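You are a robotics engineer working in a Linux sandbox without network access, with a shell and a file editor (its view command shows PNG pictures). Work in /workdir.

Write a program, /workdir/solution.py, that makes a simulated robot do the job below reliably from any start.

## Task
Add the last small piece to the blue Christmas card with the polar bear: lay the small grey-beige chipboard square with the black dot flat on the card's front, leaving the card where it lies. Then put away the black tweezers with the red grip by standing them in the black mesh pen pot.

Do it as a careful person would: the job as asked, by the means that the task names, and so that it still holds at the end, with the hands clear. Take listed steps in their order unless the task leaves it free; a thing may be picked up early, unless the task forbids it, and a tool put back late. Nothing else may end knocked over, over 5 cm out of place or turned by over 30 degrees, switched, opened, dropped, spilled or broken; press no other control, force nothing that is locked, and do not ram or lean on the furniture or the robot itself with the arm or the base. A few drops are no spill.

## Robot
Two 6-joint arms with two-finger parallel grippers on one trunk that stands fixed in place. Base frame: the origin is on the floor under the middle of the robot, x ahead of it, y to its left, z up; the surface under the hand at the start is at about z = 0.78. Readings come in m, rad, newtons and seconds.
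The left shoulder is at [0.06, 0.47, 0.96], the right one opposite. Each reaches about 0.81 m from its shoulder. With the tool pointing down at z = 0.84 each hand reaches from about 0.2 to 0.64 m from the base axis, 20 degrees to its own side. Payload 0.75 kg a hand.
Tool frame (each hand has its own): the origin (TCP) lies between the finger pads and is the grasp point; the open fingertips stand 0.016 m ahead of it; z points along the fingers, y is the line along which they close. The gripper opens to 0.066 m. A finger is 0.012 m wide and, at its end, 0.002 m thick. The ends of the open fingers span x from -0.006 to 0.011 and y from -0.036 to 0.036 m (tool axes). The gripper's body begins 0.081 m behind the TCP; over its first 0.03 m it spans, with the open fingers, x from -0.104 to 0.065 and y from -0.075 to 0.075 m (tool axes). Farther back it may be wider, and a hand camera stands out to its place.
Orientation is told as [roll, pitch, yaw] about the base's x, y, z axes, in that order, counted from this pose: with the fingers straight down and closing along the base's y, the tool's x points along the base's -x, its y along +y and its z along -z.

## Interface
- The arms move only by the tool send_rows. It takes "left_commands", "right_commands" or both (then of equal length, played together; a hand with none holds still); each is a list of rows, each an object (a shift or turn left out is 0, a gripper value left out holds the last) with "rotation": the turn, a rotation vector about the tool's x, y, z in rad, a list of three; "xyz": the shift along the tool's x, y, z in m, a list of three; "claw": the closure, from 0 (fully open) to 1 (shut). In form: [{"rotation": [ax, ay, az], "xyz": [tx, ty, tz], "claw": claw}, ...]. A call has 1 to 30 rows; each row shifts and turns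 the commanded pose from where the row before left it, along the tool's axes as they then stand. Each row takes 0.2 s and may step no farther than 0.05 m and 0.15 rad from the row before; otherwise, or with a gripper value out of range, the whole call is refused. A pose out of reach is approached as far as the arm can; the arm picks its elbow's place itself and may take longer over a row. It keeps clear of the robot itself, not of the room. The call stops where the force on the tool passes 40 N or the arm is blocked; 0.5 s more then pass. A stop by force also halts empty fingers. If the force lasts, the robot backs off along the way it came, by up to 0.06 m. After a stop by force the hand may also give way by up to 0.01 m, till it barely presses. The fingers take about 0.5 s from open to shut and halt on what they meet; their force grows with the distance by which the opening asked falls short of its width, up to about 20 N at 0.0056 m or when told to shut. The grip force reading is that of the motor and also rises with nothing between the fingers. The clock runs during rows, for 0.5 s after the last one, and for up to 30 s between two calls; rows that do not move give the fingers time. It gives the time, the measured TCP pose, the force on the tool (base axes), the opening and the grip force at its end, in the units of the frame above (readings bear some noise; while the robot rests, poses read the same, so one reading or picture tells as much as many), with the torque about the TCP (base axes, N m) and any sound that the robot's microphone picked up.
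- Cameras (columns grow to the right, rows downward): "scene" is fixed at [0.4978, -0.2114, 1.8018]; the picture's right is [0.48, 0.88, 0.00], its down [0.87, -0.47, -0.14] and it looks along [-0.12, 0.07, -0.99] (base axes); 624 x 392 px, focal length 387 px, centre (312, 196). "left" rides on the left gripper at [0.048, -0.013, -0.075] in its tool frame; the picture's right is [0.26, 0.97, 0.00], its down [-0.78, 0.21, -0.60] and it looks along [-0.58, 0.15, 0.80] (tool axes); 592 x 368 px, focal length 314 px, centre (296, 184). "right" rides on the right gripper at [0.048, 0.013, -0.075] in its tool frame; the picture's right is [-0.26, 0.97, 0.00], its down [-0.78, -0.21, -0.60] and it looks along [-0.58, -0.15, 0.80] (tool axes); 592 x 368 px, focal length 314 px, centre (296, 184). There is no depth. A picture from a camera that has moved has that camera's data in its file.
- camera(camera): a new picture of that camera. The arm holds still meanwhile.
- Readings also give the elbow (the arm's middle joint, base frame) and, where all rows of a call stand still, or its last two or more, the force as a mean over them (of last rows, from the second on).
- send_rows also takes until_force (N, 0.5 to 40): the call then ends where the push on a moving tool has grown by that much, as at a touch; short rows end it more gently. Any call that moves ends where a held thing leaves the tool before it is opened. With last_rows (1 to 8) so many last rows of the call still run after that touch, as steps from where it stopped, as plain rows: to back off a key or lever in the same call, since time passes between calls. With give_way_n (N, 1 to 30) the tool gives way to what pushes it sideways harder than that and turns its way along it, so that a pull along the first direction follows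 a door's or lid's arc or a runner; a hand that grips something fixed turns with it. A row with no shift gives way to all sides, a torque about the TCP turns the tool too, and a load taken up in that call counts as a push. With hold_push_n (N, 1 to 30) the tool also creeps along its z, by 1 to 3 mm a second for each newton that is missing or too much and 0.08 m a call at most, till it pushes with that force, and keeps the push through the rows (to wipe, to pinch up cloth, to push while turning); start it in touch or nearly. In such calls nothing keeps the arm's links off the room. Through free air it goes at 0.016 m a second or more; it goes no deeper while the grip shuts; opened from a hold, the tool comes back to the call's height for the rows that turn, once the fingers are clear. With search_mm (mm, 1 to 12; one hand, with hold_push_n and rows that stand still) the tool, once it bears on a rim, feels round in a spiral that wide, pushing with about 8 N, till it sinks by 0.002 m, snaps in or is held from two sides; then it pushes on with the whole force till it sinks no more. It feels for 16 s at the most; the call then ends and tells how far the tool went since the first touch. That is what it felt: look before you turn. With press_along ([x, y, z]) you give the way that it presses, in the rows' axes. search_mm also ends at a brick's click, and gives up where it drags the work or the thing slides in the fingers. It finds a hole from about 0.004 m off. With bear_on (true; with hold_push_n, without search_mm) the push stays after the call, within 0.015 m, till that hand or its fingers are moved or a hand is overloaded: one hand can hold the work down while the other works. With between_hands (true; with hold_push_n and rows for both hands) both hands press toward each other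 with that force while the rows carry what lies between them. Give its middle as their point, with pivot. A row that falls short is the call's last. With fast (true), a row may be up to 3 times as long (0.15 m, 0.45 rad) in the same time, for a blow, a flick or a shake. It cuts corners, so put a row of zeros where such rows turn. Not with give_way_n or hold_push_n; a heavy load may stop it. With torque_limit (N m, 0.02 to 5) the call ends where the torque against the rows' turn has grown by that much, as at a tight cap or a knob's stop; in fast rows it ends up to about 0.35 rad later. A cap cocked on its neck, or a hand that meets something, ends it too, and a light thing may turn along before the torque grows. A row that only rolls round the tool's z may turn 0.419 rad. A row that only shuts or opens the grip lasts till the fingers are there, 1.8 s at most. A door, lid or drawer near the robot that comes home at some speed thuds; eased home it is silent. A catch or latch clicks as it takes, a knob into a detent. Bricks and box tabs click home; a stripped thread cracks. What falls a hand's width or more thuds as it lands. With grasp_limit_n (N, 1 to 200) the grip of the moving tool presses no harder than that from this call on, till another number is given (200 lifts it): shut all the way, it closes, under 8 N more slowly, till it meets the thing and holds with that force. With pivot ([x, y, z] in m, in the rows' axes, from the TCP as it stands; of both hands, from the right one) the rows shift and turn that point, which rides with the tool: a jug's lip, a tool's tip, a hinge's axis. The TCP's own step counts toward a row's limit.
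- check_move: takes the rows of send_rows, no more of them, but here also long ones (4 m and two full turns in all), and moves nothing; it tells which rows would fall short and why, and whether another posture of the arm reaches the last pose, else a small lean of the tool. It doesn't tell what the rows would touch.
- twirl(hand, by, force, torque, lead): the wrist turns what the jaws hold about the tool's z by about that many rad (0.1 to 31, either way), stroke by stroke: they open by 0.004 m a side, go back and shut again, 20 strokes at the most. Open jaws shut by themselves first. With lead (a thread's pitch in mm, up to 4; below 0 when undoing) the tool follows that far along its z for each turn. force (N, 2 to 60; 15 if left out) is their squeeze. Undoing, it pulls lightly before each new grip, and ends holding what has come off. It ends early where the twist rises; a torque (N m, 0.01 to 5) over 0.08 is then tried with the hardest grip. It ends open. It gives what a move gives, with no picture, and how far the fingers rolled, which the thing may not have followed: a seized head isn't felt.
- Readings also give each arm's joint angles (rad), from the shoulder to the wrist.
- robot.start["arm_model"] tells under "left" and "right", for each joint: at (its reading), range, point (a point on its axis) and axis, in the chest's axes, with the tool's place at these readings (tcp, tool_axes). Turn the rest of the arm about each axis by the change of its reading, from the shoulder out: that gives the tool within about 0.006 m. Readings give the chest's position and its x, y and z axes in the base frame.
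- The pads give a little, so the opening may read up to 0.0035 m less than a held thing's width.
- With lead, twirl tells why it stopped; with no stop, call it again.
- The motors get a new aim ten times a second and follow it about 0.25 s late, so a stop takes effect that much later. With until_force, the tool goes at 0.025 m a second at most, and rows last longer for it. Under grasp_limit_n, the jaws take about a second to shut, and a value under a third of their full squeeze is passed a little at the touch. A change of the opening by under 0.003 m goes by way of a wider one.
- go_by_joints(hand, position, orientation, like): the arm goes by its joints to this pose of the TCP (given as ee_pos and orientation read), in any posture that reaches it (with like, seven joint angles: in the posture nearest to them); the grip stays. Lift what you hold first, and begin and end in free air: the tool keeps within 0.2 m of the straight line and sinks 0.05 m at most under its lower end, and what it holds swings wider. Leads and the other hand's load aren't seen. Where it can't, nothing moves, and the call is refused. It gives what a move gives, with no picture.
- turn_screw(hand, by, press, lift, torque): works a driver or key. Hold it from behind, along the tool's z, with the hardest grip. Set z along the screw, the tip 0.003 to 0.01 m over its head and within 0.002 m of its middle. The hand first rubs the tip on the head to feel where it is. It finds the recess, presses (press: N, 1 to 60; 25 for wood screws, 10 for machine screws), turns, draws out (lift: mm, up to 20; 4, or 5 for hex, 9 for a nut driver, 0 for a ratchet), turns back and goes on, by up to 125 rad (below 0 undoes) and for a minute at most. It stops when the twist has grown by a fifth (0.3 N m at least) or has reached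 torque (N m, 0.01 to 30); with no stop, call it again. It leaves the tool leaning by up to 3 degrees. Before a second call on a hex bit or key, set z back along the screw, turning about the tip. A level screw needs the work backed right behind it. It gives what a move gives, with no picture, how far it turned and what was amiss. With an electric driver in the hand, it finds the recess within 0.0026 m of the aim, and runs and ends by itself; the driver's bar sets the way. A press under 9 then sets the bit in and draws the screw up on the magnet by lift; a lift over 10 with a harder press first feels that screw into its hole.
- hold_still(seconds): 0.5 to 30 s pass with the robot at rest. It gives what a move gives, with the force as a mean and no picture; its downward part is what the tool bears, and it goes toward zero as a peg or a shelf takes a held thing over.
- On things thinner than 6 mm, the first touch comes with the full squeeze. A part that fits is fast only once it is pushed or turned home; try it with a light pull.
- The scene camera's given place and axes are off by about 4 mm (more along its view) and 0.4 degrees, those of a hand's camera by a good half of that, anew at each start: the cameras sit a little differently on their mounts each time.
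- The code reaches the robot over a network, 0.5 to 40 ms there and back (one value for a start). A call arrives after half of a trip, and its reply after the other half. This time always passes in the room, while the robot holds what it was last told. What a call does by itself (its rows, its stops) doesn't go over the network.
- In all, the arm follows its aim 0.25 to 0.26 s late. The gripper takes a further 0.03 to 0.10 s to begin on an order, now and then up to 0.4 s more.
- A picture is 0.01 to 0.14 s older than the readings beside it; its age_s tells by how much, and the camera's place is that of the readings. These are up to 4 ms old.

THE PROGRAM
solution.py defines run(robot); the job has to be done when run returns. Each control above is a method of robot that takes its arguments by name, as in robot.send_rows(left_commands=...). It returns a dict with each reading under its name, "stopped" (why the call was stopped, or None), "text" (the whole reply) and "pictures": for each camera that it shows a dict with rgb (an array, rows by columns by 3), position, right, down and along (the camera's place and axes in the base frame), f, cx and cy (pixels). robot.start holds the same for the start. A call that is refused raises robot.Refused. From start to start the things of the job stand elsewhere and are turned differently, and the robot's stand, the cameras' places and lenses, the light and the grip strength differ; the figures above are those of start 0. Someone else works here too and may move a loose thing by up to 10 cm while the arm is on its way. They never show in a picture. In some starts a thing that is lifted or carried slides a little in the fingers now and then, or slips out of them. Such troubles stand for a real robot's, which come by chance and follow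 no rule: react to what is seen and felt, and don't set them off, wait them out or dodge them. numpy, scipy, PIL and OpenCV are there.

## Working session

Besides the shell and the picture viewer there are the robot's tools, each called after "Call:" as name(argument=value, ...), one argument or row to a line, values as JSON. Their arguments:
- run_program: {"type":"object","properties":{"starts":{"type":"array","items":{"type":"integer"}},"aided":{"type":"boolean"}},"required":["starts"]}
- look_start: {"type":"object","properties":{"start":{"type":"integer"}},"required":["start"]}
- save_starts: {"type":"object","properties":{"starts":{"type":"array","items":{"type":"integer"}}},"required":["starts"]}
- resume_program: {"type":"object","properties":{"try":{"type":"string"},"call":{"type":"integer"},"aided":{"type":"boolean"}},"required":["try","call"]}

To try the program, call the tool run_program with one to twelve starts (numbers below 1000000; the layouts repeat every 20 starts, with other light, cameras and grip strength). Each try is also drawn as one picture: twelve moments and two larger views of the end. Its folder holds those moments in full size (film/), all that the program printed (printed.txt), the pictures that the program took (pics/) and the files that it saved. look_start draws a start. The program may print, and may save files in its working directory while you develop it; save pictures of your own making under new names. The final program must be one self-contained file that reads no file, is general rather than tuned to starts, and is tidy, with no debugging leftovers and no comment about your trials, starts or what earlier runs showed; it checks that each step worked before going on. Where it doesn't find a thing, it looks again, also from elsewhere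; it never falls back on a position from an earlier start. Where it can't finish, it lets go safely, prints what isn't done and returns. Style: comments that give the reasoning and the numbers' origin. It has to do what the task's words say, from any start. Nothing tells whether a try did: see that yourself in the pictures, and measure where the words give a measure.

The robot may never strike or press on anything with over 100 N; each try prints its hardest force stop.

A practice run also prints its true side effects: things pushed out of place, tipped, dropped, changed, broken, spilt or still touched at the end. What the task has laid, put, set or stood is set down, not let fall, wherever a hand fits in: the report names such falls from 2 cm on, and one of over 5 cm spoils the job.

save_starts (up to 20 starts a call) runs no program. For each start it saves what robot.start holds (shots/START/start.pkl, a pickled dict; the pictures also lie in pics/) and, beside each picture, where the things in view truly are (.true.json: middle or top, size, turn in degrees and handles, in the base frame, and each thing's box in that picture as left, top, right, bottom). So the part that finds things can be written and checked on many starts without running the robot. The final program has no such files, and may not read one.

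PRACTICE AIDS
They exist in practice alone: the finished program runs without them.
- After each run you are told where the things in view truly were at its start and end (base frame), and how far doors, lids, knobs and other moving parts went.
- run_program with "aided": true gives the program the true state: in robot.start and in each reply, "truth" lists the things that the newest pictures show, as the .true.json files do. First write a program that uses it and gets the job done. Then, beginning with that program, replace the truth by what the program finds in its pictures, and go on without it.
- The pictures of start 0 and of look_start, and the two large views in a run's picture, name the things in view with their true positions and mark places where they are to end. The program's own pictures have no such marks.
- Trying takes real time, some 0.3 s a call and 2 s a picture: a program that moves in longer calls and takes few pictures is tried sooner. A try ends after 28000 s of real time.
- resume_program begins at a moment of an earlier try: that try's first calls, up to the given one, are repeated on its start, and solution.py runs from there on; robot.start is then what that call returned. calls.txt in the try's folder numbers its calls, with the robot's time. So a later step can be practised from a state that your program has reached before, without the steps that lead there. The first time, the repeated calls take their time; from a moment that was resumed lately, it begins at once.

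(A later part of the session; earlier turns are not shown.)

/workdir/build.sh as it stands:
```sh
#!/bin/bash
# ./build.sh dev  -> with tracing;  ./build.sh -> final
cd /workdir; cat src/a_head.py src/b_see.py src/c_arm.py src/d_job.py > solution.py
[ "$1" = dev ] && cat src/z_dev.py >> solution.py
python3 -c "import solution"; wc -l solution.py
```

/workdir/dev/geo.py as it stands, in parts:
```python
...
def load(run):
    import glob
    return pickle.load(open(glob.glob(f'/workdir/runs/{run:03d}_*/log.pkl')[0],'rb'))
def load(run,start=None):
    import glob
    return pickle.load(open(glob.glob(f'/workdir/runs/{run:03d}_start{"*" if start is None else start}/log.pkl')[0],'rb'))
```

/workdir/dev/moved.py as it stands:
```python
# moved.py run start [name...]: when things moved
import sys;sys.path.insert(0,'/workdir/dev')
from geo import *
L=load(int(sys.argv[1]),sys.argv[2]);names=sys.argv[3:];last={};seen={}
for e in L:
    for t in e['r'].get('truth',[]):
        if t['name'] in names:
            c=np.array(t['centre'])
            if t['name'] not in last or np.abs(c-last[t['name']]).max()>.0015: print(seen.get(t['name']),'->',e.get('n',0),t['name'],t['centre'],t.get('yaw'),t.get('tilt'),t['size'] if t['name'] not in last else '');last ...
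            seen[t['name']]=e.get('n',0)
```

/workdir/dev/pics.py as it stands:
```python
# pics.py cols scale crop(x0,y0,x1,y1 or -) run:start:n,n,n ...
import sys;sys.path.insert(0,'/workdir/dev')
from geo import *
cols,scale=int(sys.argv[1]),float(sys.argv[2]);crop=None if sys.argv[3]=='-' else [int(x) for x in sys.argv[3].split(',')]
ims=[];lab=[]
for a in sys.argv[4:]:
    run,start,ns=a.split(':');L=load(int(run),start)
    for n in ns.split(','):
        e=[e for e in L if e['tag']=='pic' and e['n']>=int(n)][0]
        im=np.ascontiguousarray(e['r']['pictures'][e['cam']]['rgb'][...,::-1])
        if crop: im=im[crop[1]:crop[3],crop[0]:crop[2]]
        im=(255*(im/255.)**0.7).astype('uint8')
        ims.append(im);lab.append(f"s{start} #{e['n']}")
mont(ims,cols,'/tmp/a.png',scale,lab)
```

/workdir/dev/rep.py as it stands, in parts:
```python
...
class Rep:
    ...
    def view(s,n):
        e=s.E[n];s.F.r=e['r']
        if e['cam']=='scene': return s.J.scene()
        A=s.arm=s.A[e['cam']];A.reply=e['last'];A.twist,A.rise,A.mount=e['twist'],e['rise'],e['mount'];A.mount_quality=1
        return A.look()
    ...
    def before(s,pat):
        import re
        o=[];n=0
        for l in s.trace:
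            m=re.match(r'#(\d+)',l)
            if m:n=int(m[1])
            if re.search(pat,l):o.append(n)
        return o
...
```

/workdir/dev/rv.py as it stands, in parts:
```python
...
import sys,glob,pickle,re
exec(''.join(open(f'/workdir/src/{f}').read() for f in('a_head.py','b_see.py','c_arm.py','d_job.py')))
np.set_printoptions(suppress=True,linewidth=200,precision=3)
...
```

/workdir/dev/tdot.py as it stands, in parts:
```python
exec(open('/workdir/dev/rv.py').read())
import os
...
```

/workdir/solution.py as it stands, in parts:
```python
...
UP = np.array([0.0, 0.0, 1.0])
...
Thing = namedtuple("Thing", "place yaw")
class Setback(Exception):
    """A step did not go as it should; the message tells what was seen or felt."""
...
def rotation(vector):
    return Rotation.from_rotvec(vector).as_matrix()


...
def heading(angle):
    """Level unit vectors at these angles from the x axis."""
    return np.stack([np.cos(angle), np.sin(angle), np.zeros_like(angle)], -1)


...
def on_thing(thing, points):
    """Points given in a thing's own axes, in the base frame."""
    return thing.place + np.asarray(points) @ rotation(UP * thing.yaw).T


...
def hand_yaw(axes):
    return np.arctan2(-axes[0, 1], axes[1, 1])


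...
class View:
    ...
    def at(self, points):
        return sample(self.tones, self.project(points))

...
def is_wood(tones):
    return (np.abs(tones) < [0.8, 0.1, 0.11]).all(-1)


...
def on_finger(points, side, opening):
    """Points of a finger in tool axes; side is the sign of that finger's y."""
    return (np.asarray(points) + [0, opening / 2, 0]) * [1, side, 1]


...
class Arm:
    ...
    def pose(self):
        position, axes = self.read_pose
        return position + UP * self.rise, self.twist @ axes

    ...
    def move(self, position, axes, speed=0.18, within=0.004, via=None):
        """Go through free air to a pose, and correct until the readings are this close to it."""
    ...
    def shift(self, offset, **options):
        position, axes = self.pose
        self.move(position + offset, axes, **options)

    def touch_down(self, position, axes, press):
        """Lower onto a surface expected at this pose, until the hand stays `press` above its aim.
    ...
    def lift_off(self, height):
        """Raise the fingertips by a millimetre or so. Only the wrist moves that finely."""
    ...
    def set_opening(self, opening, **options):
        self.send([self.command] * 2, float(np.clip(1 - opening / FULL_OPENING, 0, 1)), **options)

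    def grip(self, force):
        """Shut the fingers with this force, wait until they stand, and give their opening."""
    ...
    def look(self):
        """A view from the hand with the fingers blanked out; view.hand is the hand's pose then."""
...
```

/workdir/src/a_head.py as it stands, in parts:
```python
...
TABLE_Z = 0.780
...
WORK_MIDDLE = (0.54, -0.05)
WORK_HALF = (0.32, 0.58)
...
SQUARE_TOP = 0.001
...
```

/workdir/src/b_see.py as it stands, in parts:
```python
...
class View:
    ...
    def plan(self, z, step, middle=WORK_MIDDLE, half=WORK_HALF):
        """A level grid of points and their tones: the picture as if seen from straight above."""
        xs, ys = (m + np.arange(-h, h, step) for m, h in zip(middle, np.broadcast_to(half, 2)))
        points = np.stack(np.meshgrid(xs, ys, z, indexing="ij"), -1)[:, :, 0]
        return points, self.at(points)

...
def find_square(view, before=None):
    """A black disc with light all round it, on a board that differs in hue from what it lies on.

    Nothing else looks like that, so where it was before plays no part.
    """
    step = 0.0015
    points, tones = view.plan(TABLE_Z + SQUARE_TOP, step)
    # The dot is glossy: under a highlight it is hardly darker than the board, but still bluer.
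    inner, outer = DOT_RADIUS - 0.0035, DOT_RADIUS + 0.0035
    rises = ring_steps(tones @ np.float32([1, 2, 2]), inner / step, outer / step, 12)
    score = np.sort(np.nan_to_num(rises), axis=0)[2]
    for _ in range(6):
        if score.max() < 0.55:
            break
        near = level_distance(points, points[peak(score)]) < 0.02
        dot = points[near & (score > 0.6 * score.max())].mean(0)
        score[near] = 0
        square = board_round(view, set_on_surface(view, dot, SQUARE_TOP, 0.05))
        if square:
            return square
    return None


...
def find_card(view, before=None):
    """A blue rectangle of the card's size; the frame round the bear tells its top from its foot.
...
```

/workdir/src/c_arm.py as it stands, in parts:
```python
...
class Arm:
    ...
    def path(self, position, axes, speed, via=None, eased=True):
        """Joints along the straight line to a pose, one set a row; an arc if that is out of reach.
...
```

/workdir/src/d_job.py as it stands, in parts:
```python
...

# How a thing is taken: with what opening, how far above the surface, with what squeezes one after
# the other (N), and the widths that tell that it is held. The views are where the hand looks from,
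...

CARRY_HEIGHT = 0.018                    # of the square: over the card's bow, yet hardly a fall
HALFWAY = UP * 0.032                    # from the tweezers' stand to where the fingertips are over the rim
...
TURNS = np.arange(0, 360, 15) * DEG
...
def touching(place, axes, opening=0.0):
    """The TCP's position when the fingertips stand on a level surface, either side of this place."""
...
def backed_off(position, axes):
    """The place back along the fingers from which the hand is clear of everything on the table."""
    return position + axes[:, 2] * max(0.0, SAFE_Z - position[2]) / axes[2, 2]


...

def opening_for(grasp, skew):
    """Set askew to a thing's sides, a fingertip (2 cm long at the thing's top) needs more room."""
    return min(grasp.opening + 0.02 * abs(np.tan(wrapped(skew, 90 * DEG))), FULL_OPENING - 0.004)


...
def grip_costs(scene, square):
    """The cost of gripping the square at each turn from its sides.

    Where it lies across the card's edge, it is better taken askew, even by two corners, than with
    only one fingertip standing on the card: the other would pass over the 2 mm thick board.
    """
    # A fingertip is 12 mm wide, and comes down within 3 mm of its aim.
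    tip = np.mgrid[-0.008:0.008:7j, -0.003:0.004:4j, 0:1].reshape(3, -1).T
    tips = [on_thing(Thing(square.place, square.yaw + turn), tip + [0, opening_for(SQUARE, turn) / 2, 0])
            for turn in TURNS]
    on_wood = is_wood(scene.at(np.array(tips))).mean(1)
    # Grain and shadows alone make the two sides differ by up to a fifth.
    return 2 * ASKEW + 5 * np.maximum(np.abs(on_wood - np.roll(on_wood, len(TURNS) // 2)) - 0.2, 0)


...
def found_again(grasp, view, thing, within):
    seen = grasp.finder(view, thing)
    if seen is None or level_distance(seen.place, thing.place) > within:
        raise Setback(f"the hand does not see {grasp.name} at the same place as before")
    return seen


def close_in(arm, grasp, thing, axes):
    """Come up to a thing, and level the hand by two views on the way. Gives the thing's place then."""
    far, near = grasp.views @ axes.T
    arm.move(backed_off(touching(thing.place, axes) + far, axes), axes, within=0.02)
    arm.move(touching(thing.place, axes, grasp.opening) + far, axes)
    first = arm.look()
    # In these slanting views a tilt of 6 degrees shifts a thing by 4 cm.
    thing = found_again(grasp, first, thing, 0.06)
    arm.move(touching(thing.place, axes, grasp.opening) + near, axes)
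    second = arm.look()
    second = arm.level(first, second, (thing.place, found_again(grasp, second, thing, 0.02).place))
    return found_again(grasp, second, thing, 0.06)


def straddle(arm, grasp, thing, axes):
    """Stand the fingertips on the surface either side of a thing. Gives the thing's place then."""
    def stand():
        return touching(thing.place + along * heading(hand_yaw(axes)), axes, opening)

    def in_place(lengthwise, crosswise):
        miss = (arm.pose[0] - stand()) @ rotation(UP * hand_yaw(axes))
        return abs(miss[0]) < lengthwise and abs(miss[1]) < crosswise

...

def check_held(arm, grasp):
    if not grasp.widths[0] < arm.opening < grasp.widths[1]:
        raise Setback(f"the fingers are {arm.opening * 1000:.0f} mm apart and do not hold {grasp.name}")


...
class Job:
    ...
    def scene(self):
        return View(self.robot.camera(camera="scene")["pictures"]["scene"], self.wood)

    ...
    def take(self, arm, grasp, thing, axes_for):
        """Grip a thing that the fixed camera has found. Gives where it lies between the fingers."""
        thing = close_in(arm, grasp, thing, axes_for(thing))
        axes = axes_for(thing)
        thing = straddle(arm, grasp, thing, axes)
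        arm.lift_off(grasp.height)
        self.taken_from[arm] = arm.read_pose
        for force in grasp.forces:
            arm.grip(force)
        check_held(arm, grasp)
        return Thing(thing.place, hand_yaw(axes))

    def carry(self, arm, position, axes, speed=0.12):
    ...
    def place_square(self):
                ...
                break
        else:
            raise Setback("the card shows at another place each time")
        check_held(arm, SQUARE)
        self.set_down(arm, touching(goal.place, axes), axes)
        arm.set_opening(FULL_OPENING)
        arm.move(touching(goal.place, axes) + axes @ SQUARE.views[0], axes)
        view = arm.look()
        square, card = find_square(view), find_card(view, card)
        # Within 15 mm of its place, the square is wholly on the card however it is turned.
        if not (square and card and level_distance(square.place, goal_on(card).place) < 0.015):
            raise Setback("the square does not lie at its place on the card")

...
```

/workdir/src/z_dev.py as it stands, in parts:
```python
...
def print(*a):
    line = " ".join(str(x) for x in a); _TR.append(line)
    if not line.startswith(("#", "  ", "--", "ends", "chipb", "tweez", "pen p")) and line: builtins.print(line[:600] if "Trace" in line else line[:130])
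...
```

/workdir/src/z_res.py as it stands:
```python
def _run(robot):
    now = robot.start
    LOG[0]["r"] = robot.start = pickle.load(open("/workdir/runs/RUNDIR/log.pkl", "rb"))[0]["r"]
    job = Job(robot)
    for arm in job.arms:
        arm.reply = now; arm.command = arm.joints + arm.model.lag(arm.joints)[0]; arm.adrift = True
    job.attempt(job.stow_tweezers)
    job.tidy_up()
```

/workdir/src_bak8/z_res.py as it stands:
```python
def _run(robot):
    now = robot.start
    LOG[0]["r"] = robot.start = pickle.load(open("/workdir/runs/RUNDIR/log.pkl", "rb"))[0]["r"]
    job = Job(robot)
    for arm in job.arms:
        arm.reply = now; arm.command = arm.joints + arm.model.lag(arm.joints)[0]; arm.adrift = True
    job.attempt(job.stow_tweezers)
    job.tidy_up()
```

```bash
cd /workdir && python3 - <<'EOF'
import sys
sys.path.insert(0,'/workdir/dev'); from sub import sub
sub('b_see.py',[('''    """A black disc with light all round it, on a board that differs in hue from what it lies on.

    Nothing else looks like that, so where it was before plays no part.
    """
    step = 0.0015
    points, tones = view.plan(TABLE_Z + SQUARE_TOP, step)
''','''    """A black disc with light all round it, on a board that differs in hue from what it lies on.

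    Far things seen at a slant can look like that, so a hand looks only near where it was before.
    """
    step = 0.0015
    middle, half = (before.place, 0.1) if before else (WORK_MIDDLE, WORK_HALF)
    points, tones = view.plan(TABLE_Z + SQUARE_TOP, step, middle, half)
'''),('if score.max() < 0.55:\n            break','if score.max() < 0.5:\n            break')])
sub('d_job.py',[('square, card = find_square(view), find_card(view, card)','square, card = find_square(view, goal), find_card(view, card)')])
EOF
cut -c1-220 runs/038_start156/trace.txt | grep -n "" | sed -n 55,150p | grep -v "look  w[0-9./]*  $"
```

```text
55:    find_tweezers [ 687.4 -141.2  786. ] y76.0
56:#38(1) t66.9 r set_opening  w28.0/0.1  
57:#41(3) t76.4 r move to [ 0.6823 -0.1441  0.8213] err [-1.2  0.9 -1. ] deg [-0.1  0.1  0.1] F [-22.2, -6.8, 4.8] w28.0/0.0  
59:    find_tweezers [ 688.6 -141.   786. ] y76.0
60:#46(4) t82.6 r move to [ 0.6835 -0.1439  0.8213] err [-0.8 -0.4 -1.5] deg [-0.2  0.1  0.1] F [-7.1, -1.7, -7.4] w28.0/0.0  
62:    find_tweezers [ 689.2 -140.4  786. ] y76.0
63:#49(2) t87.4 r touch_down to [ 0.6841 -0.1433  0.8083] err [1.  1.2 4. ] deg [ 0.2 -0.1  0.4] F [1.4, -0.8, 1.6] w28.0/0.0  
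65:    find_tweezers [ 683.7 -148.6  786. ] y90.0
66:#54(4) t96.9 r move to [ 0.6787 -0.1515  0.8213] err [ 0.7 -0.6  2.6] deg [ 0.2 -0.2  0.1] F [-9.4, -4.2, 5.3] w28.0/0.0  
68:    find_tweezers [ 683.3 -148.1  786. ] y78.0
69:#58(3) t101.9 r move to [ 0.6782 -0.151   0.8213] err [0.4 0.7 1.3] deg [ 0.1 -0.3 -0.1] F [8.9, 2.7, 4.1] w28.0/0.0  
71:    find_tweezers [ 683.4 -147.9  786. ] y76.0
72:#63(4) t109.8 r touch_down to [ 0.6783 -0.1508  0.8083] err [ 2.4 -0.2 -2.6] deg [ 0.5 -0.4 -0.6] F [-0.4, -1.6, 0.5] w28.2/0.5  
74:    find_tweezers [ 687.5 -142.8  786. ] y78.0
75:#68(1) t114.0 r set_opening  w15.0/5.9  tweezers[0.689, -0.139, 0.791] y-103.0 t1
76:#69(1) t114.9 r set_opening  w15.0/6.4  tweezers[0.69, -0.139, 0.791] y-103.0 t2
77:#69(2) t114.9 r grip  w15.0/6.4  
78:#70(1) t115.8 r set_opening  w15.0/6.8  
79:#70(1) t115.8 r grip  w15.0/6.8  
80:#71(1) t118.4 r move to [ 0.6823 -0.1497  0.8269] err [-0.4 -0.4 -3.1] deg [-0.1  0.1 -0. ] F [22.8, 7.9, -2.7] w15.0/6.6  tweezers[0.689, -0.139, 0.805] y-103.0 t2
81:#72(1) t121.3 r move to [ 0.6481 -0.2756  0.8632] err [  7.8  61.7 -20.3] deg [17.2 -2.4  3.4] F [-2.1, -0.7, 1.5] w0.0/12.6 ! tweezers[0.661, -0.168, 0.794] y-95.0 t91
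82:Setback: stopped in row 13 (right hand): the held thing left the tool; the commanded pose is now the measured one
83:#73(1) t122.3 r set_opening  w0.0/12.2  
84:#73(1) t122.3 r grip  w0.0/12.2  
85:#74(1) t123.4 r set_opening  w20.0/0.0  
86:#77(3) t129.0 r move to [ 0.656  -0.2122  0.848 ] err [-1.  -1.4 -2.9] deg [-0.2  0.1 -0.4] F [-12.1, -4.7, 2.2] w20.0/0.1  
87:#78(1) t130.8 r set_opening  w32.0/0.1  
88:#79(1) t132.9 r move to [ 0.655  -0.2136  0.8703] err [1.2 0.1 0.9] deg [ 0.2 -0.3  0.2] F [16.7, 7.2, -6.1] w32.0/0.1  
89:#80(1) t135.6 r move to [ 0.6375 -0.2294  0.93  ] err [ -3.4  -2.1 -11.2] deg [-0.5  1.1 -0.1] F [27.0, 10.3, 2.7] w32.0/0.0  
90:#81(1) t141.4 r move to [ 0.2501 -0.52    1.1001] err [-0.5 -1.8  0.9] deg [-0.1 -0.3  0.1] F [3.1, 1.1, -8.5] w32.0/0.2  
91:#82(1) t142.9 r set_opening  w66.0/0.0  
92:    find_pot [ 406. -350.  780.] y0.0
93:    shows_in_pot False
94:    find_square [380.2  27.7 780. ] y144.1
95:    find_card [396.  32. 780.] y52.0
96:    find_tweezers [ 652.8 -174.4  786. ] y86.0
97:#84(1) t150.4 r move to [ 0.6092 -0.3416  0.93  ] err [-3.6 -1.1 -4.6] deg [0.1 1.2 0.3] F [-21.2, -0.6, 0.4] w66.0/0.0  
98:#85(1) t152.0 r move to [ 0.6239 -0.2928  0.8764] err [-0.6 -0.8 -0.5] deg [0.2 0.5 0.2] F [-16.4, -2.2, 3.1] w66.0/0.2  
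100:    find_tweezers [ 657.7 -179.   786. ] y84.0
101:#87(1) t153.4 r move to [ 0.6397 -0.2506  0.8458] err [-2.5  0.7 -2. ] deg [0.1 0.2 0.4] F [-24.2, -5.4, 3.9] w66.0/0.1  
103:    find_tweezers [ 652.4 -179.1  786. ] y100.0
104:#88(0) t153.4 r level twist [-0.4  0.9  6.2] rise -0.5 w66.0/0.1  
105:    find_tweezers [ 649.2 -181.   786. ] y90.0
106:#89(1) t157.8 r set_opening  w27.0/0.1  
107:#92(3) t162.2 r move to [ 0.6464 -0.1854  0.8203] err [-0.5  1.2  1.4] deg [-0.   0.3  0. ] F [-5.9, -0.9, -6.9] w27.0/0.0  
109:    find_tweezers [ 651.1 -176.8  786. ] y114.0
110:#95(2) t166.5 r move to [ 0.6484 -0.1812  0.8203] err [-1.   0.6  0. ] deg [ 0.  -0.2  0.2] F [-12.0, -3.1, 3.5] w27.0/0.1  
112:    find_tweezers [ 651.1 -177.8  786. ] y114.0
113:#98(2) t171.3 r touch_down to [ 0.6483 -0.1822  0.8073] err [ 0.3  0.9 -0.7] deg [ 0.3 -0.2 -0.1] F [8.1, 2.0, 1.6] w27.0/0.1  tweezers[0.66, -0.168, 0.794] y-97.0 t91
115:    find_tweezers [ 650.2 -174.8  786. ] y108.0
116:#102(1) t178.6 r set_opening  w21.2/3.3  tweezers[0.659, -0.167, 0.794] y-99.0 t94
117:#103(1) t179.6 r set_opening  w21.2/3.4  tweezers[0.659, -0.167, 0.794] y-99.0 t95
118:#103(2) t179.6 r grip  w21.2/3.4  
119:#104(1) t180.5 r set_opening  w20.0/6.0  tweezers[0.658, -0.167, 0.794] y-98.0 t95
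120:#105(1) t181.4 r set_opening  w20.0/5.5  tweezers[0.658, -0.167, 0.794] y-98.0 t96
121:#105(2) t181.4 r grip  w20.0/5.5  
122:Setback: the fingers are 20 mm apart and do not hold the tweezers
123:#106(1) t182.3 r set_opening  w19.8/8.8  
124:#106(1) t182.3 r grip  w19.8/8.8  
125:#107(1) t183.7 r move to [ 0.6489 -0.1803  0.8262] err [0.2 0.6 2.2] deg [ 0.2 -0.2  0. ] F [3.4, 1.4, -8.7] w19.6/8.7  tweezers[0.659, -0.167, 0.814] y-99.0 t97
126:#108(1) t186.2 r move to [ 0.6489 -0.1803  0.8152] err [0.1 0.6 0.2] deg [-0.  -0.2  0.2] F [2.8, 0.1, 5.3] w19.6/8.8  tweezers[0.658, -0.167, 0.801] y-99.0 t98
127:#110(2) t188.9 r touch_down to [ 0.6489 -0.1803  0.8082] err [ 0.   1.1 -0.1] deg [ 0.4  0.3 -0. ] F [-16.8, -4.4, 2.6] w19.6/8.4  tweezers[0.658, -0.166, 0.794] y-99.0 t97
128:#111(1) t190.2 r move to [ 0.6489 -0.1792  0.8091] err [-0.4  0.1 -0.6] deg [0.  0.2 0.1] F [17.8, 3.4, -9.3] w19.6/9.0  tweezers[0.658, -0.166, 0.795] y-99.0 t97
129:#112(1) t191.3 r set_opening  w28.8/0.1  tweezers[0.663, -0.166, 0.794] y-114.0 t91
130:#113(1) t192.8 r move to [ 0.6484 -0.1789  0.8243] err [ 0.4  0.6 -0.6] deg [ 0.3 -0.3  0.1] F [12.9, 4.3, -8.1] w28.8/0.1  
131:#114(1) t195.8 r move to [ 0.6138 -0.2772  0.93  ] err [0.8 0.4 1.4] deg [ 0.1  0.  -0.2] F [24.3, 4.0, -4.4] w28.8/0.1  
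132:#115(1) t201.1 r move to [ 0.2501 -0.52    1.1001] err [ 0.3 -2.8  2. ] deg [-0.4 -0.8 -0.5] F [3.9, -1.2, -8.1] w28.8/0.2  
133:#116(1) t202.7 r set_opening  w65.6/0.1  
134:    find_pot [ 406. -350.  780.] y0.0
135:    shows_in_pot False
136:    find_square [380.4  27.9 780. ] y143.2
137:    find_card [396.  32. 780.] y52.0
138:    find_tweezers [ 652.8 -170.9  786. ] y66.0
139:#118(1) t210.4 r move to [ 0.5638 -0.317   0.93  ] err [-0.  -0.3 -1.3] deg [-0.   0.6  0.2] F [-16.6, -1.9, 0.7] w65.6/0.1  
140:#119(1) t211.9 r move to [ 0.5905 -0.2751  0.876 ] err [-0.5  0.2 -1. ] deg [0.2 0.1 0.2] F [-16.2, -3.3, 3.7] w65.6/0.1  
142:    find_tweezers [ 657.2 -174.4  786. ] y66.0
143:#121(1) t213.6 r move to [ 0.6193 -0.2373  0.8453] err [-0.1  0.  -0.8] deg [ 0.2  0.3 -0.2] F [-19.6, -5.3, 3.8] w65.6/0.0  
145:    find_tweezers [ 657.3 -174.8  786. ] y66.0
146:#122(0) t213.6 r level twist [-0.1  0.9 -0.4] rise 1.5 w65.6/0.0  
147:    find_tweezers [ 657.9 -173.8  786. ] y64.0
148:#123(1) t218.1 r set_opening  w26.8/0.0  
149:#124(1) t221.0 r move to [ 0.6545 -0.1771  0.8194] err [-0.   0.7  1.1] deg [-0.   0.1 -0.3] F [-23.1, -9.7, 5.4] w26.8/0.0  
```

```bash
cd /workdir && cut -c1-220 runs/038_start156/trace.txt | sed -n 150,200p | grep -v "look  w[0-9./]*  $" | grep -v "move to" ; python3 dev/pics.py 3 0.9 - 38:156:86,88,93,99,120,122,125,132,145
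```

```text
    find_tweezers [ 653.1 -170.4  786. ] y82.0
    find_tweezers [ 653.6 -168.5  786. ] y86.0
#129(2) t225.2 r touch_down to [ 0.6503 -0.1718  0.8064] err [2.6 1.4 1.6] deg [ 0.3 -0.6  0.2] F [0.7, -0.8, 0.2] w26.8/0.0  tweezers[0.663, -0.164, 0.794] y-109.0 t90
    find_tweezers [ 651.7 -171.4  786. ] y88.0
#133(1) t232.5 r set_opening  w20.8/3.0  tweezers[0.664, -0.164, 0.794] y-120.0 t94
#134(1) t233.4 r set_opening  w20.8/2.7  
#134(2) t233.4 r grip  w20.8/2.7  
#135(1) t234.4 r set_opening  w19.6/6.1  tweezers[0.664, -0.164, 0.794] y-119.0 t95
#136(1) t235.3 r set_opening  w19.6/5.8  
#136(2) t235.3 r grip  w19.6/5.8  
    find_rim [ 413. -348.  774.] y0.0
    find_rim [ 413. -350.  780.] y0.0
#144(1) t251.9 r set_opening  w26.4/0.1  tweezers[0.398, -0.357, 0.841] y147.0 t102
#146(1) t256.4 r set_opening  w65.6/0.0  
    find_rim [ 414. -349.  782.] y0.0
    shows_in_pot True
    find_square [380.1  27.6 780. ] y143.4
    find_card [396.  32. 780.] y52.0
# end 
```

View /tmp/a.png

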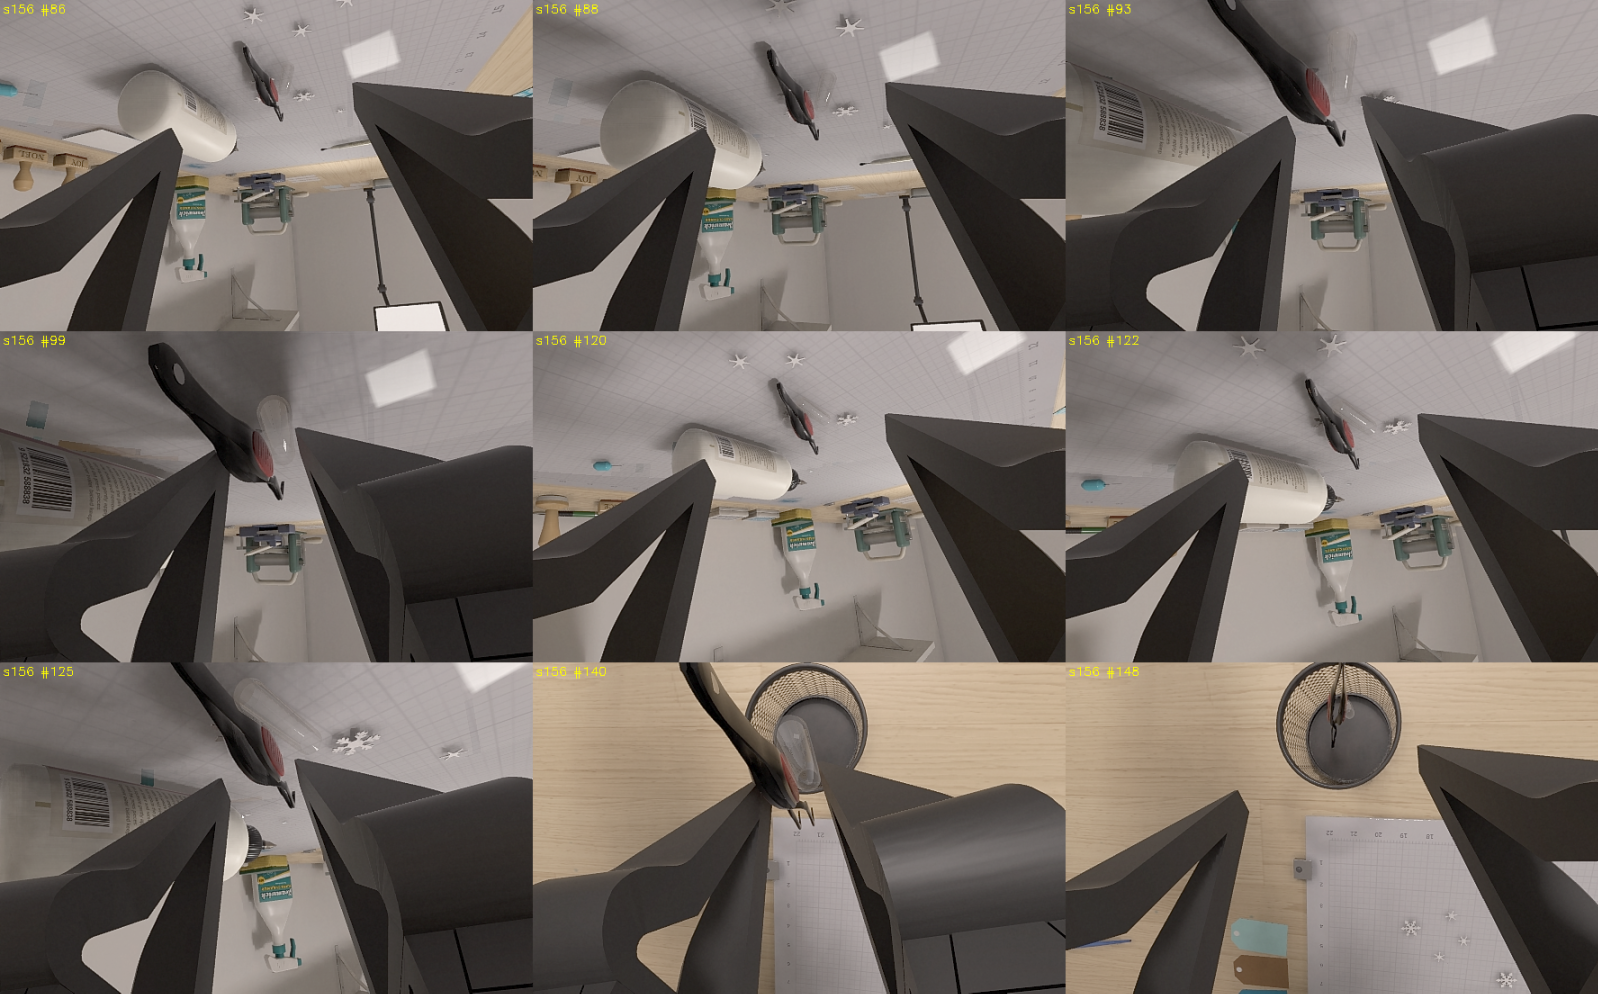

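```bash
cd /workdir && python3 - <<'EOF'
import sys
sys.path.insert(0,'/workdir/dev'); from sub import sub
old=open('src/d_job.py').read()
i=old.index('# How a thing is taken'); j=old.index('CARRY_HEIGHT = ')
k=old.index('def straddle'); l=old.index('def check_held')
sub('d_job.py',[(old[i:j],'''# How a thing is taken: at what spots, in the order of trying (how far ahead of its middle, and with
# what opening), how far above the surface, with what squeezes one after the other (N), and the
# widths that tell that it is held. The views are where the hand looks from, from the grasp pose in
# tool axes: far enough apart to level it by.
Grasp = namedtuple("Grasp", "name finder spots height forces widths views")
# 7 mm to spare on each side of the board, and a squeeze light enough not to buckle it.
# It is 33 mm across at the least and 49 mm from corner to corner.
SQUARE = Grasp("the square", find_square, [[0, 0.05], [0.008, 0.046], [-0.008, 0.046], [0, 0.046]],
               0.0, [10], (0.029, 0.052), np.array([[0.03, 0, -0.10], [0, 0, -0.055]]))
# The tweezers lie among other things: the fingers open only 5 mm wider a side than the handle,
# pass over bits of paper as they shut, slowly at first, and keep farther back while wide open.
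# The handle is 15 mm wide at the pad and narrows both ways; on edge it is half that.
TWEEZERS = Grasp("the tweezers", find_tweezers,
                 [[0, 0.025], [0.009, 0.0219], [0.014, 0.0188], [0.022, 0.0188], [-0.02, 0.0188], [0, 0.025]],
                 0.0007, [4, 8], (0.004, 0.0175), np.array([[0.04, 0, -0.13], [0.025, 0, -0.075]]))

'''),
(old[k:l],'''def straddle(arm, grasp, thing, axes, spot):
    """Stand the fingertips either side of a spot on a thing.

    Gives the thing's place then, and whether the fingertips have got down to the surface.
    """
    def stand():
        return touching(thing.place + spot[0] * heading(hand_yaw(axes)), axes, opening)

    def in_place(lengthwise, crosswise):
        miss = (arm.pose[0] - stand()) @ rotation(UP * hand_yaw(axes))
        return abs(miss[0]) < lengthwise and abs(miss[1]) < crosswise

    opening = opening_for(spot, hand_yaw(axes) - thing.yaw)
    arm.set_opening(opening)
    for _ in range(3):
        for _ in range(3):
            arm.move(stand() + HOVER, axes, speed=0.08, within=0.002)
            thing = found_again(grasp, arm.look(), thing, 0.022)
            if in_place(0.003, 0.0015):
                break
        early = arm.touch_down(stand(), axes, 0.003)
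        # The pictures give the height to 3 mm, so beyond that a finger has met something that lies
        # alongside; unless it is so at every spot.
        if early > 0.004 and spot is not grasp.spots[-1]:
            return thing, False
        # The touch tells the hand's height better than the pictures did, and so the thing's place.
        arm.rise -= early
        with suppress(Setback):     # the fingers may hide it by now
            thing = found_again(grasp, arm.look(), thing, 0.022)
        if in_place(0.0065, 0.0035):
            break
    return thing, True


'''),
('''def opening_for(grasp, skew):''','''def opening_for(spot, skew):'''),
('min(grasp.opening + 0.02','min(spot[1] + 0.02'),
('''    tips = [on_thing(Thing(square.place, square.yaw + turn), tip + [0, opening_for(SQUARE, turn) / 2, 0])
            for turn in TURNS]
    on_wood = is_wood(scene.at(np.array(tips))).mean(1)
''','''    tips = [on_finger(tip, 1, opening_for(SQUARE.spots[0], turn)) @ rotation(-UP * turn) for turn in TURNS]
    on_wood = is_wood(scene.at(on_thing(square, tips))).mean(1)
'''),
('''    far, near = grasp.views @ axes.T
    arm.move(backed_off(touching(thing.place, axes) + far, axes), axes, within=0.02)
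    arm.move(touching(thing.place, axes, grasp.opening) + far, axes)
''','''    far, near = touching(grasp.views @ axes.T, axes, grasp.spots[0][1])
    arm.move(backed_off(thing.place + far, axes), axes, within=0.02)
    arm.move(thing.place + far, axes)
'''),
('''    arm.move(touching(thing.place, axes, grasp.opening) + near, axes)
''','''    arm.move(thing.place + near, axes)
'''),
('''CARRY_HEIGHT = 0.018 ''','''HOVER = UP * 0.013                      # of the fingertips: just over whatever lies flat on the table
CARRY_HEIGHT = 0.018 '''),
('''        thing = straddle(arm, grasp, thing, axes)
        arm.lift_off(grasp.height)
        self.taken_from[arm] = arm.read_pose
        for force in grasp.forces:
            arm.grip(force)
        check_held(arm, grasp)
        return Thing(thing.place, hand_yaw(axes))
''','''        widest = grasp.widths[1]
        for spot in grasp.spots:
            thing, is_down = straddle(arm, grasp, thing, axes, spot)
            if is_down:
                arm.lift_off(grasp.height)
                self.taken_from[arm] = arm.read_pose
                for force in grasp.forces:
                    arm.grip(force)
                if arm.opening < widest:
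                    check_held(arm, grasp)
                    return Thing(thing.place, hand_yaw(axes))
                # Something else is between the fingers too; without it they will shut clearly farther.
                widest = np.clip(arm.opening - 0.007, 0.7 * grasp.widths[1], widest)
                arm.set_opening(arm.opening + 0.005)
                del self.taken_from[arm]
            arm.shift(HOVER, speed=0.05)
        raise Setback(f"something lies too close beside {grasp.name}")
''')])
EOF
./build.sh dev; sed -e s/RUNDIR/038_start156/ src/z_res.py >> solution.py
```

```text
1448 solution.py
```

Call:
resume_program(
  try="038_start156",
  call=82,
  aided=true,
)

```text
start 156: the program ran to its end; ended at 433 s after 198 calls; force stops 0; side effects: pick/cap was pushed out of place; picture: runs/043_start156/film.png
truly, at the start (base frame, m): chipboard square middle [0.395, 0.216, 0.781], turned 119.0 degrees; tweezers middle [0.688, -0.139, 0.791], turned -99.0 degrees; pen pot middle [0.413, -0.351, 0.829], turned 176.0 degrees; card front middle [0.403, 0.032, 0.782], turned to -0.0 degrees (shut 0.0, open 172.0); ribbon bow middle [0.428, 0.013, 0.786], turned to -0.0 degrees (shut -4.0, open 60.0); ribbon bow middle [0.457, 0.005, 0.783], turned to -4.5 degrees (shut -9.0, open 60.0); pointed paper snowflake middle [0.608, -0.28, 0.786], turned -82.0 degrees; pick cap middle [0.641, -0.179, 0.791], turned 69.0 degrees; feathery paper snowflake middle [0.637, -0.132, 0.786], turned -72.0 degrees; wax pick middle [0.587, 0.063, 0.79], turned 99.0 degrees; pointed paper snowflake middle [0.661, -0.178, 0.786], turned -70.0 degrees; tweezer grip middle [0.686, -0.146, 0.796], turned to -0.0 degrees (shut 0.0, open 4.0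)
truly, at the end (base frame, m): chipboard square middle [0.386, 0.027, 0.785], turned 141.0 degrees; pen pot middle [0.413, -0.351, 0.829], turned 176.0 degrees
truly, parts that move: card front turns from 0 (shut) to 172 (open) degrees: -0 at the start, -0 to -0 on the way, -0 at the end; ribbon bow turns from -4 (shut) to 60 (open) degrees: -0 at the start, -0 to -0 on the way, -0 at the end; ribbon bow turns from -9 (shut) to 60 (open) degrees: -4.5 at the start, -4.5 to -3.9 on the way, -3.9 at the end; tweezer grip turns from 0 (shut) to 4 (open) degrees: -0 at the start, -0 to 3.6 on the way, -0 at the end; sequin box lid turns from 0 (shut) to 150 (open) degrees: -0 at the start, -0 to -0 on the way, -0 at the end; ribbon bow turns from -4 (shut) to 60 (open) degrees: -3.1 at the start, -3.3 to -0.2 on the way, -3.3 at the end; ribbon bow turns from -9 (shut) to 60 (open) degrees: -4.1 at the start, -4.4 to -4.1 on the way, -4.4 at the end; ribbon bow turns from -9 (shut) to 60 (open) degrees: -4.4 at the start, -4.4 to -4.4 on the way, -4.4 at the end
Setback: the fingers are 3 mm apart and do not hold the tweezers
Setback: the hand does not see the tweezers at the same place as before
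```

```bash
cd /workdir && cut -c1-220 runs/043_start156/trace.txt | sed -n 12,100p | grep -v "look  w[0-9./]*  $"; python3 dev/moved.py 43 156 "pick cap"
```

```text
    find_tweezers [ 658.2 -179.5  786. ] y84.0
#6(0) t154.2 r level twist [-0.   0.9 -0.7] rise 1.2 w66.0/0.1  
    find_tweezers [ 658.9 -178.3  786. ] y84.0
#7(1) t158.9 r set_opening  w27.0/0.0  
#9(2) t164.5 r move to [ 0.6557 -0.1824  0.8203] err [0.1 0.1 0.8] deg [ 0.3  0.2 -0.3] F [14.2, 4.7, -1.9] w27.0/0.1  
    find_tweezers [ 652.9 -173.7  786. ] y100.0
#12(2) t169.3 r move to [ 0.6497 -0.1778  0.8203] err [ 1.2 -0.3 -0.6] deg [ 0.  -0.3 -0.3] F [20.6, 5.8, -0.9] w27.0/0.0  
    find_tweezers [ 652.6 -172.7  786. ] y104.0
#16(3) t174.3 r move to [ 0.6495 -0.1768  0.8203] err [0.6 0.5 1.5] deg [ 0.2 -0.1  0.1] F [19.1, 5.5, -0.8] w27.0/0.0  
    find_tweezers [ 652.1 -175.6  786. ] y106.0
#19(2) t177.6 r touch_down to [ 0.6489 -0.1797  0.8073] err [-0.1  1.3  1. ] deg [ 0.6  0.3 -0.5] F [-10.0, -3.7, 2.7] w26.8/0.0  tweezers[0.66, -0.168, 0.794] y-96.0 t92
#20(1) t177.6 r look  w26.8/0.0  card fro[0.404, 0.032, 0.782] yNone tNone
    find_tweezers [ 645.1 -175.2  786. ] y104.0
#21(1) t179.9 r move to [ 0.6419 -0.1793  0.8203] err [ 0.5 -0.5  1. ] deg [ 0.2 -0.  -0. ] F [31.2, 8.1, -7.6] w27.0/0.0  tweezers[0.657, -0.168, 0.794] y-98.0 t92
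    find_tweezers [ 642.4 -176.5  786. ] y106.0
#23(1) t181.2 r move to [ 0.6393 -0.1806  0.8203] err [ 0.6 -0.5 -0.1] deg [-0.1  0.2 -0.4] F [30.8, 8.6, -8.0] w27.0/0.0  
    find_tweezers [ 641.8 -177.8  786. ] y104.0
#26(2) t184.3 r touch_down to [ 0.6386 -0.1819  0.8073] err [5.2 0.5 8.8] deg [ 0.9 -1.3 -0.6] F [4.6, 0.4, 2.1] w27.2/0.9  tweezers[0.66, -0.168, 0.794] y-97.0 t73
#27(1) t185.7 r move to [ 0.6438 -0.1814  0.8291] err [ 0.1 -0.1  0.9] deg [ 0.   0.3 -0.2] F [-3.8, -1.8, -8.9] w27.0/0.1  tweezers[0.655, -0.167, 0.794] y-96.0 t92
#28(1) t186.6 r set_opening  w31.0/0.2  
#29(1) t187.9 r move to [ 0.6401 -0.173   0.8206] err [-0.5 -0.5 -0.2] deg [0.2 0.  0.1] F [-18.2, -6.1, 4.5] w31.0/0.0  
    find_tweezers [ 645.9 -175.6  786. ] y108.0
#31(1) t190.7 r move to [ 0.6443 -0.1709  0.8206] err [ 0.5  1.  -0.4] deg [ 0.1 -0.3  0.1] F [-2.7, -2.4, 5.1] w31.0/0.1  
    find_tweezers [ 645.8 -176.4  786. ] y108.0
#34(2) t193.9 r touch_down to [ 0.6442 -0.1716  0.8076] err [-0.   0.3 -0. ] deg [ 0.2  0.6 -0.6] F [-18.9, -3.9, 1.6] w30.8/0.0  
    find_tweezers [ 640.6 -175.4  786. ] y104.0
#37(2) t197.3 r move to [ 0.639  -0.1706  0.8206] err [0.7 0.1 1.6] deg [ 0.  -0.  -0.1] F [-2.7, -0.1, -8.4] w31.0/0.0  tweezers[0.65, -0.166, 0.794] y-94.0 t90
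    find_tweezers [ 641.3 -174.6  786. ] y108.0
#40(2) t200.4 r touch_down to [ 0.6397 -0.1699  0.8076] err [0.9 0.1 0.4] deg [ 0.4 -0.4  0.1] F [11.0, 2.6, 0.0] w31.0/0.1  
    find_tweezers [ 635.3 -175.6  786. ] y106.0
#42(1) t201.9 r move to [ 0.6337 -0.1708  0.8206] err [-1.7 -0.8  0.1] deg [-0.1  0.2  0.1] F [16.8, 6.0, -8.9] w31.0/0.1  tweezers[0.649, -0.166, 0.794] y-94.0 t90
    find_tweezers [ 639.3 -174.8  786. ] y110.0
#44(1) t203.3 r move to [ 0.6377 -0.17    0.8206] err [-0.9 -1.1 -0.8] deg [-0.4  0.1  0.1] F [-26.9, -7.9, 3.8] w31.0/0.1  
    find_tweezers [ 639.4 -175.5  786. ] y108.0
#47(2) t206.4 r touch_down to [ 0.6378 -0.1707  0.8076] err [ 0.6  0.7 -0.2] deg [0.4 0.  0.1] F [-5.6, -1.6, 0.2] w31.0/0.1  
    find_tweezers [ 639.9 -173.6  786. ] y106.0
#50(1) t213.0 r set_opening  w19.8/2.9  tweezers[0.647, -0.167, 0.794] y-99.0 t98
#51(1) t213.9 r set_opening  w19.8/3.1  
#51(2) t213.9 r grip  w19.8/3.1  
#52(1) t214.8 r set_opening  w19.0/7.3  tweezers[0.647, -0.167, 0.794] y-98.0 t98
#53(1) t215.8 r set_opening  w18.8/7.2  
#53(2) t215.8 r grip  w18.8/7.2  
#54(1) t216.7 r set_opening  w24.0/0.0  tweezers[0.648, -0.167, 0.794] y-100.0 t90
#55(1) t218.0 r move to [ 0.6395 -0.1687  0.822 ] err [-0.8  0.4 -1.9] deg [0.1 0.5 0.1] F [3.1, 2.1, -9.2] w23.8/0.1  tweezers[0.647, -0.167, 0.794] y-100.0 t90
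#56(1) t219.2 r set_opening  w28.8/0.1  
#57(1) t221.1 r move to [ 0.6391 -0.1639  0.8205] err [ 0.5 -0.2 -0.2] deg [-0.3 -0.2 -0.1] F [-18.5, -5.9, 3.7] w28.8/0.2  
    find_tweezers [ 640.  -181.9  786. ] y72.0
#60(2) t224.2 r move to [ 0.6392 -0.1722  0.8205] err [-0.7 -0.4 -0.4] deg [-0.   0.1  0.2] F [20.3, 6.3, -1.7] w28.8/0.0  
    find_tweezers [ 643.7 -176.1  786. ] y76.0
#62(1) t226.8 r move to [ 0.643  -0.1664  0.8205] err [-0.7  0.6  0.8] deg [0.2 0.  0. ] F [-6.1, -2.7, 5.8] w28.8/0.0  
    find_tweezers [ 642.9 -178.9  786. ] y76.0
#65(2) t230.0 r touch_down to [ 0.6421 -0.1692  0.8075] err [-1.   2.  -0.2] deg [0.8 0.5 0. ] F [-10.4, -2.5, 1.8] w29.0/0.0  
    find_tweezers [ 631.5 -179.7  786. ] y104.0
#68(2) t233.5 r move to [ 0.6308 -0.17    0.8205] err [ 0.7 -0.3  0.7] deg [ 0.3 -0.3 -0.3] F [6.2, 1.4, 4.9] w28.8/0.0  tweezers[0.645, -0.168, 0.794] y-100.0 t90
    find_tweezers [ 636.  -175.8  786. ] y106.0
#73(4) t238.4 r move to [ 0.6352 -0.1661  0.8205] err [-1.5  0.3 -3.1] deg [0.1 0.4 0.2] F [6.0, 2.5, 4.9] w28.8/0.0  
    find_tweezers [ 635.8 -176.4  786. ] y104.0
#77(3) t242.0 r move to [ 0.6351 -0.1667  0.8205] err [-0.4 -0.6 -1.5] deg [-0.2  0.4 -0.1] F [19.5, 5.5, -2.2] w28.8/0.1  
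    find_tweezers [ 635.9 -176.7  786. ] y106.0
#80(2) t245.0 r touch_down to [ 0.6352 -0.167   0.8075] err [ 0.1 -0.6 -0.1] deg [ 0.8  0.  -0.3] F [22.3, 4.5, 2.3] w29.2/0.6  tweezers[0.645, -0.168, 0.794] y-99.0 t90
    find_tweezers [ 630.1 -176.7  786. ] y102.0
#82(1) t246.5 r move to [ 0.6294 -0.167   0.8205] err [ 0.1 -0.4 -0.8] deg [0.1 0.  0.1] F [24.9, 8.4, -9.0] w28.8/0.0  tweezers[0.643, -0.168, 0.794] y-99.0 t90
    find_tweezers [ 634.1 -176.2  786. ] y104.0
#84(1) t247.8 r move to [ 0.6333 -0.1665  0.8205] err [-0.4 -0.6  0.7] deg [-0.1  0.1 -0.3] F [-26.9, -8.2, 4.1] w28.8/0.0  
    find_tweezers [ 634.5 -175.7  786. ] y106.0
None -> 0 pick cap [0.641, -0.179, 0.791] 69.0 90 [0.01, 0.01, 0.038]
26 -> 27 pick cap [0.639, -0.179, 0.791] -9.0 90 
35 -> 36 pick cap [0.636, -0.179, 0.791] -2.0 90 
41 -> 42 pick cap [0.634, -0.179, 0.791] -1.0 90 
53 -> 54 pick cap [0.632, -0.179, 0.791] -16.0 90 
54 -> 55 pick cap [0.63, -0.178, 0.791] 80.0 90 
90 -> 91 pick cap [0.633, -0.17, 0.791] -6.0 91 
93 -> 94 pick cap [0.63, -0.169, 0.791] -9.0 90 
102 -> 103 pick cap [0.632, -0.169, 0.791] 78.0 90 
109 -> 110 pick cap [0.635, -0.169, 0.791] 6.0 90 
114 -> 115 pick cap [0.633, -0.168, 0.791] -16.0 90 
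122 -> 123 pick cap [0.627, -0.167, 0.791] -13.0 90 
134 -> 135 pick cap [0.601, -0.164, 0.791] 44.0 90 
```

```bash
cd /workdir && cat > dev/twslips.py <<'EOF'
import sys,glob,pickle,numpy as np
tot=0
for d in sorted(glob.glob('/workdir/runs/0[1-9]*')):
    try: L=pickle.load(open(d+'/log.pkl','rb'))
    except Exception: continue
    last={};out=[];first={}
    if 'truth' not in L[0]['r']: continue
    tot+=1;pend=None
    for e in L:
        for t in e['r'].get('truth',[]): last[t['name']]=t; first.setdefault(t['name'],t)
        kw=e.get('kw',{})
        if 'tweezers' not in last: continue
        s=last['tweezers']
        if e.get('cam')=='scene' and pend:
            o=np.subtract(s['centre'],first['tweezers']['centre'])*1e3
            out.append(f"SLIP#{pend[0]} z{pend[1]:.2f} scene#{e['n']} ({o[0]:.0f},{o[1]:.0f},{o[2]:.0f}) y{s['yaw']} t{s['tilt']}"); pend=None
        if e['tag']!='send_rows': continue
        side='left' if 'left_commands' in kw else 'right'
        p=np.array(e['r'][side+'_ee_pos'])
        near=np.linalg.norm(p[:2]-last['chipboard square']['centre'][:2])<0.04 and p[2]<0.84
        if e['r'].get('stopped') and 'left the tool' in e['r']['stopped'] and not near: pend=e['n'],p[2]
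    if out: print(d[-12:],' '.join(out))
print(tot)
EOF
python3 dev/twslips.py
```

```text
s/010_start1 SLIP#87 z0.92 scene#99 (4,-17,-1) y-103.0 t0 SLIP#131 z0.87 scene#145 (-9,3,4) y-117.0 t180 SLIP#188 z0.91 scene#200 (-19,-9,4) y-98.0 t179
s/011_start0 SLIP#85 z0.94 scene#95 (-39,2,0) y-90.0 t1
s/011_start1 SLIP#134 z0.86 scene#145 (-23,-18,0) y-109.0 t1
/013_start35 SLIP#19 z0.81 scene#30 (0,0,0) y-99.0 t2 SLIP#110 z0.82 scene#120 (4,3,-1) y-105.0 t0
/014_start46 SLIP#114 z0.84 scene#126 (-5,48,4) y161.0 t180
/014_start51 SLIP#113 z0.84 scene#123 (10,14,-1) y-103.0 t0 SLIP#175 z1.05 scene#183 (-346,-38,-3) y-120.0 t58
/014_start59 SLIP#104 z0.82 scene#114 (6,-1,-1) y-101.0 t0 SLIP#137 z0.85 scene#147 (-31,-58,-1) y-96.0 t0
029_start119 SLIP#56 z0.82 scene#66 (-2,5,0) y-92.0 t2
030_start124 SLIP#85 z0.85 scene#96 (-10,-61,-1) y-102.0 t0
030_start134 SLIP#80 z0.85 scene#94 (-29,-42,0) y-114.0 t1
031_start141 SLIP#64 z0.82 scene#74 (8,-2,-1) y-107.0 t0 SLIP#109 z0.83 scene#120 (22,-2,-1) y-108.0 t0 SLIP#145 z0.92 scene#159 (-71,-130,3) y-132.0 t90
038_start152 SLIP#109 z0.85 scene#116 (-28,-60,-1) y-93.0 t0
038_start156 SLIP#72 z0.84 scene#83 (-27,-29,3) y-95.0 t91
122
```

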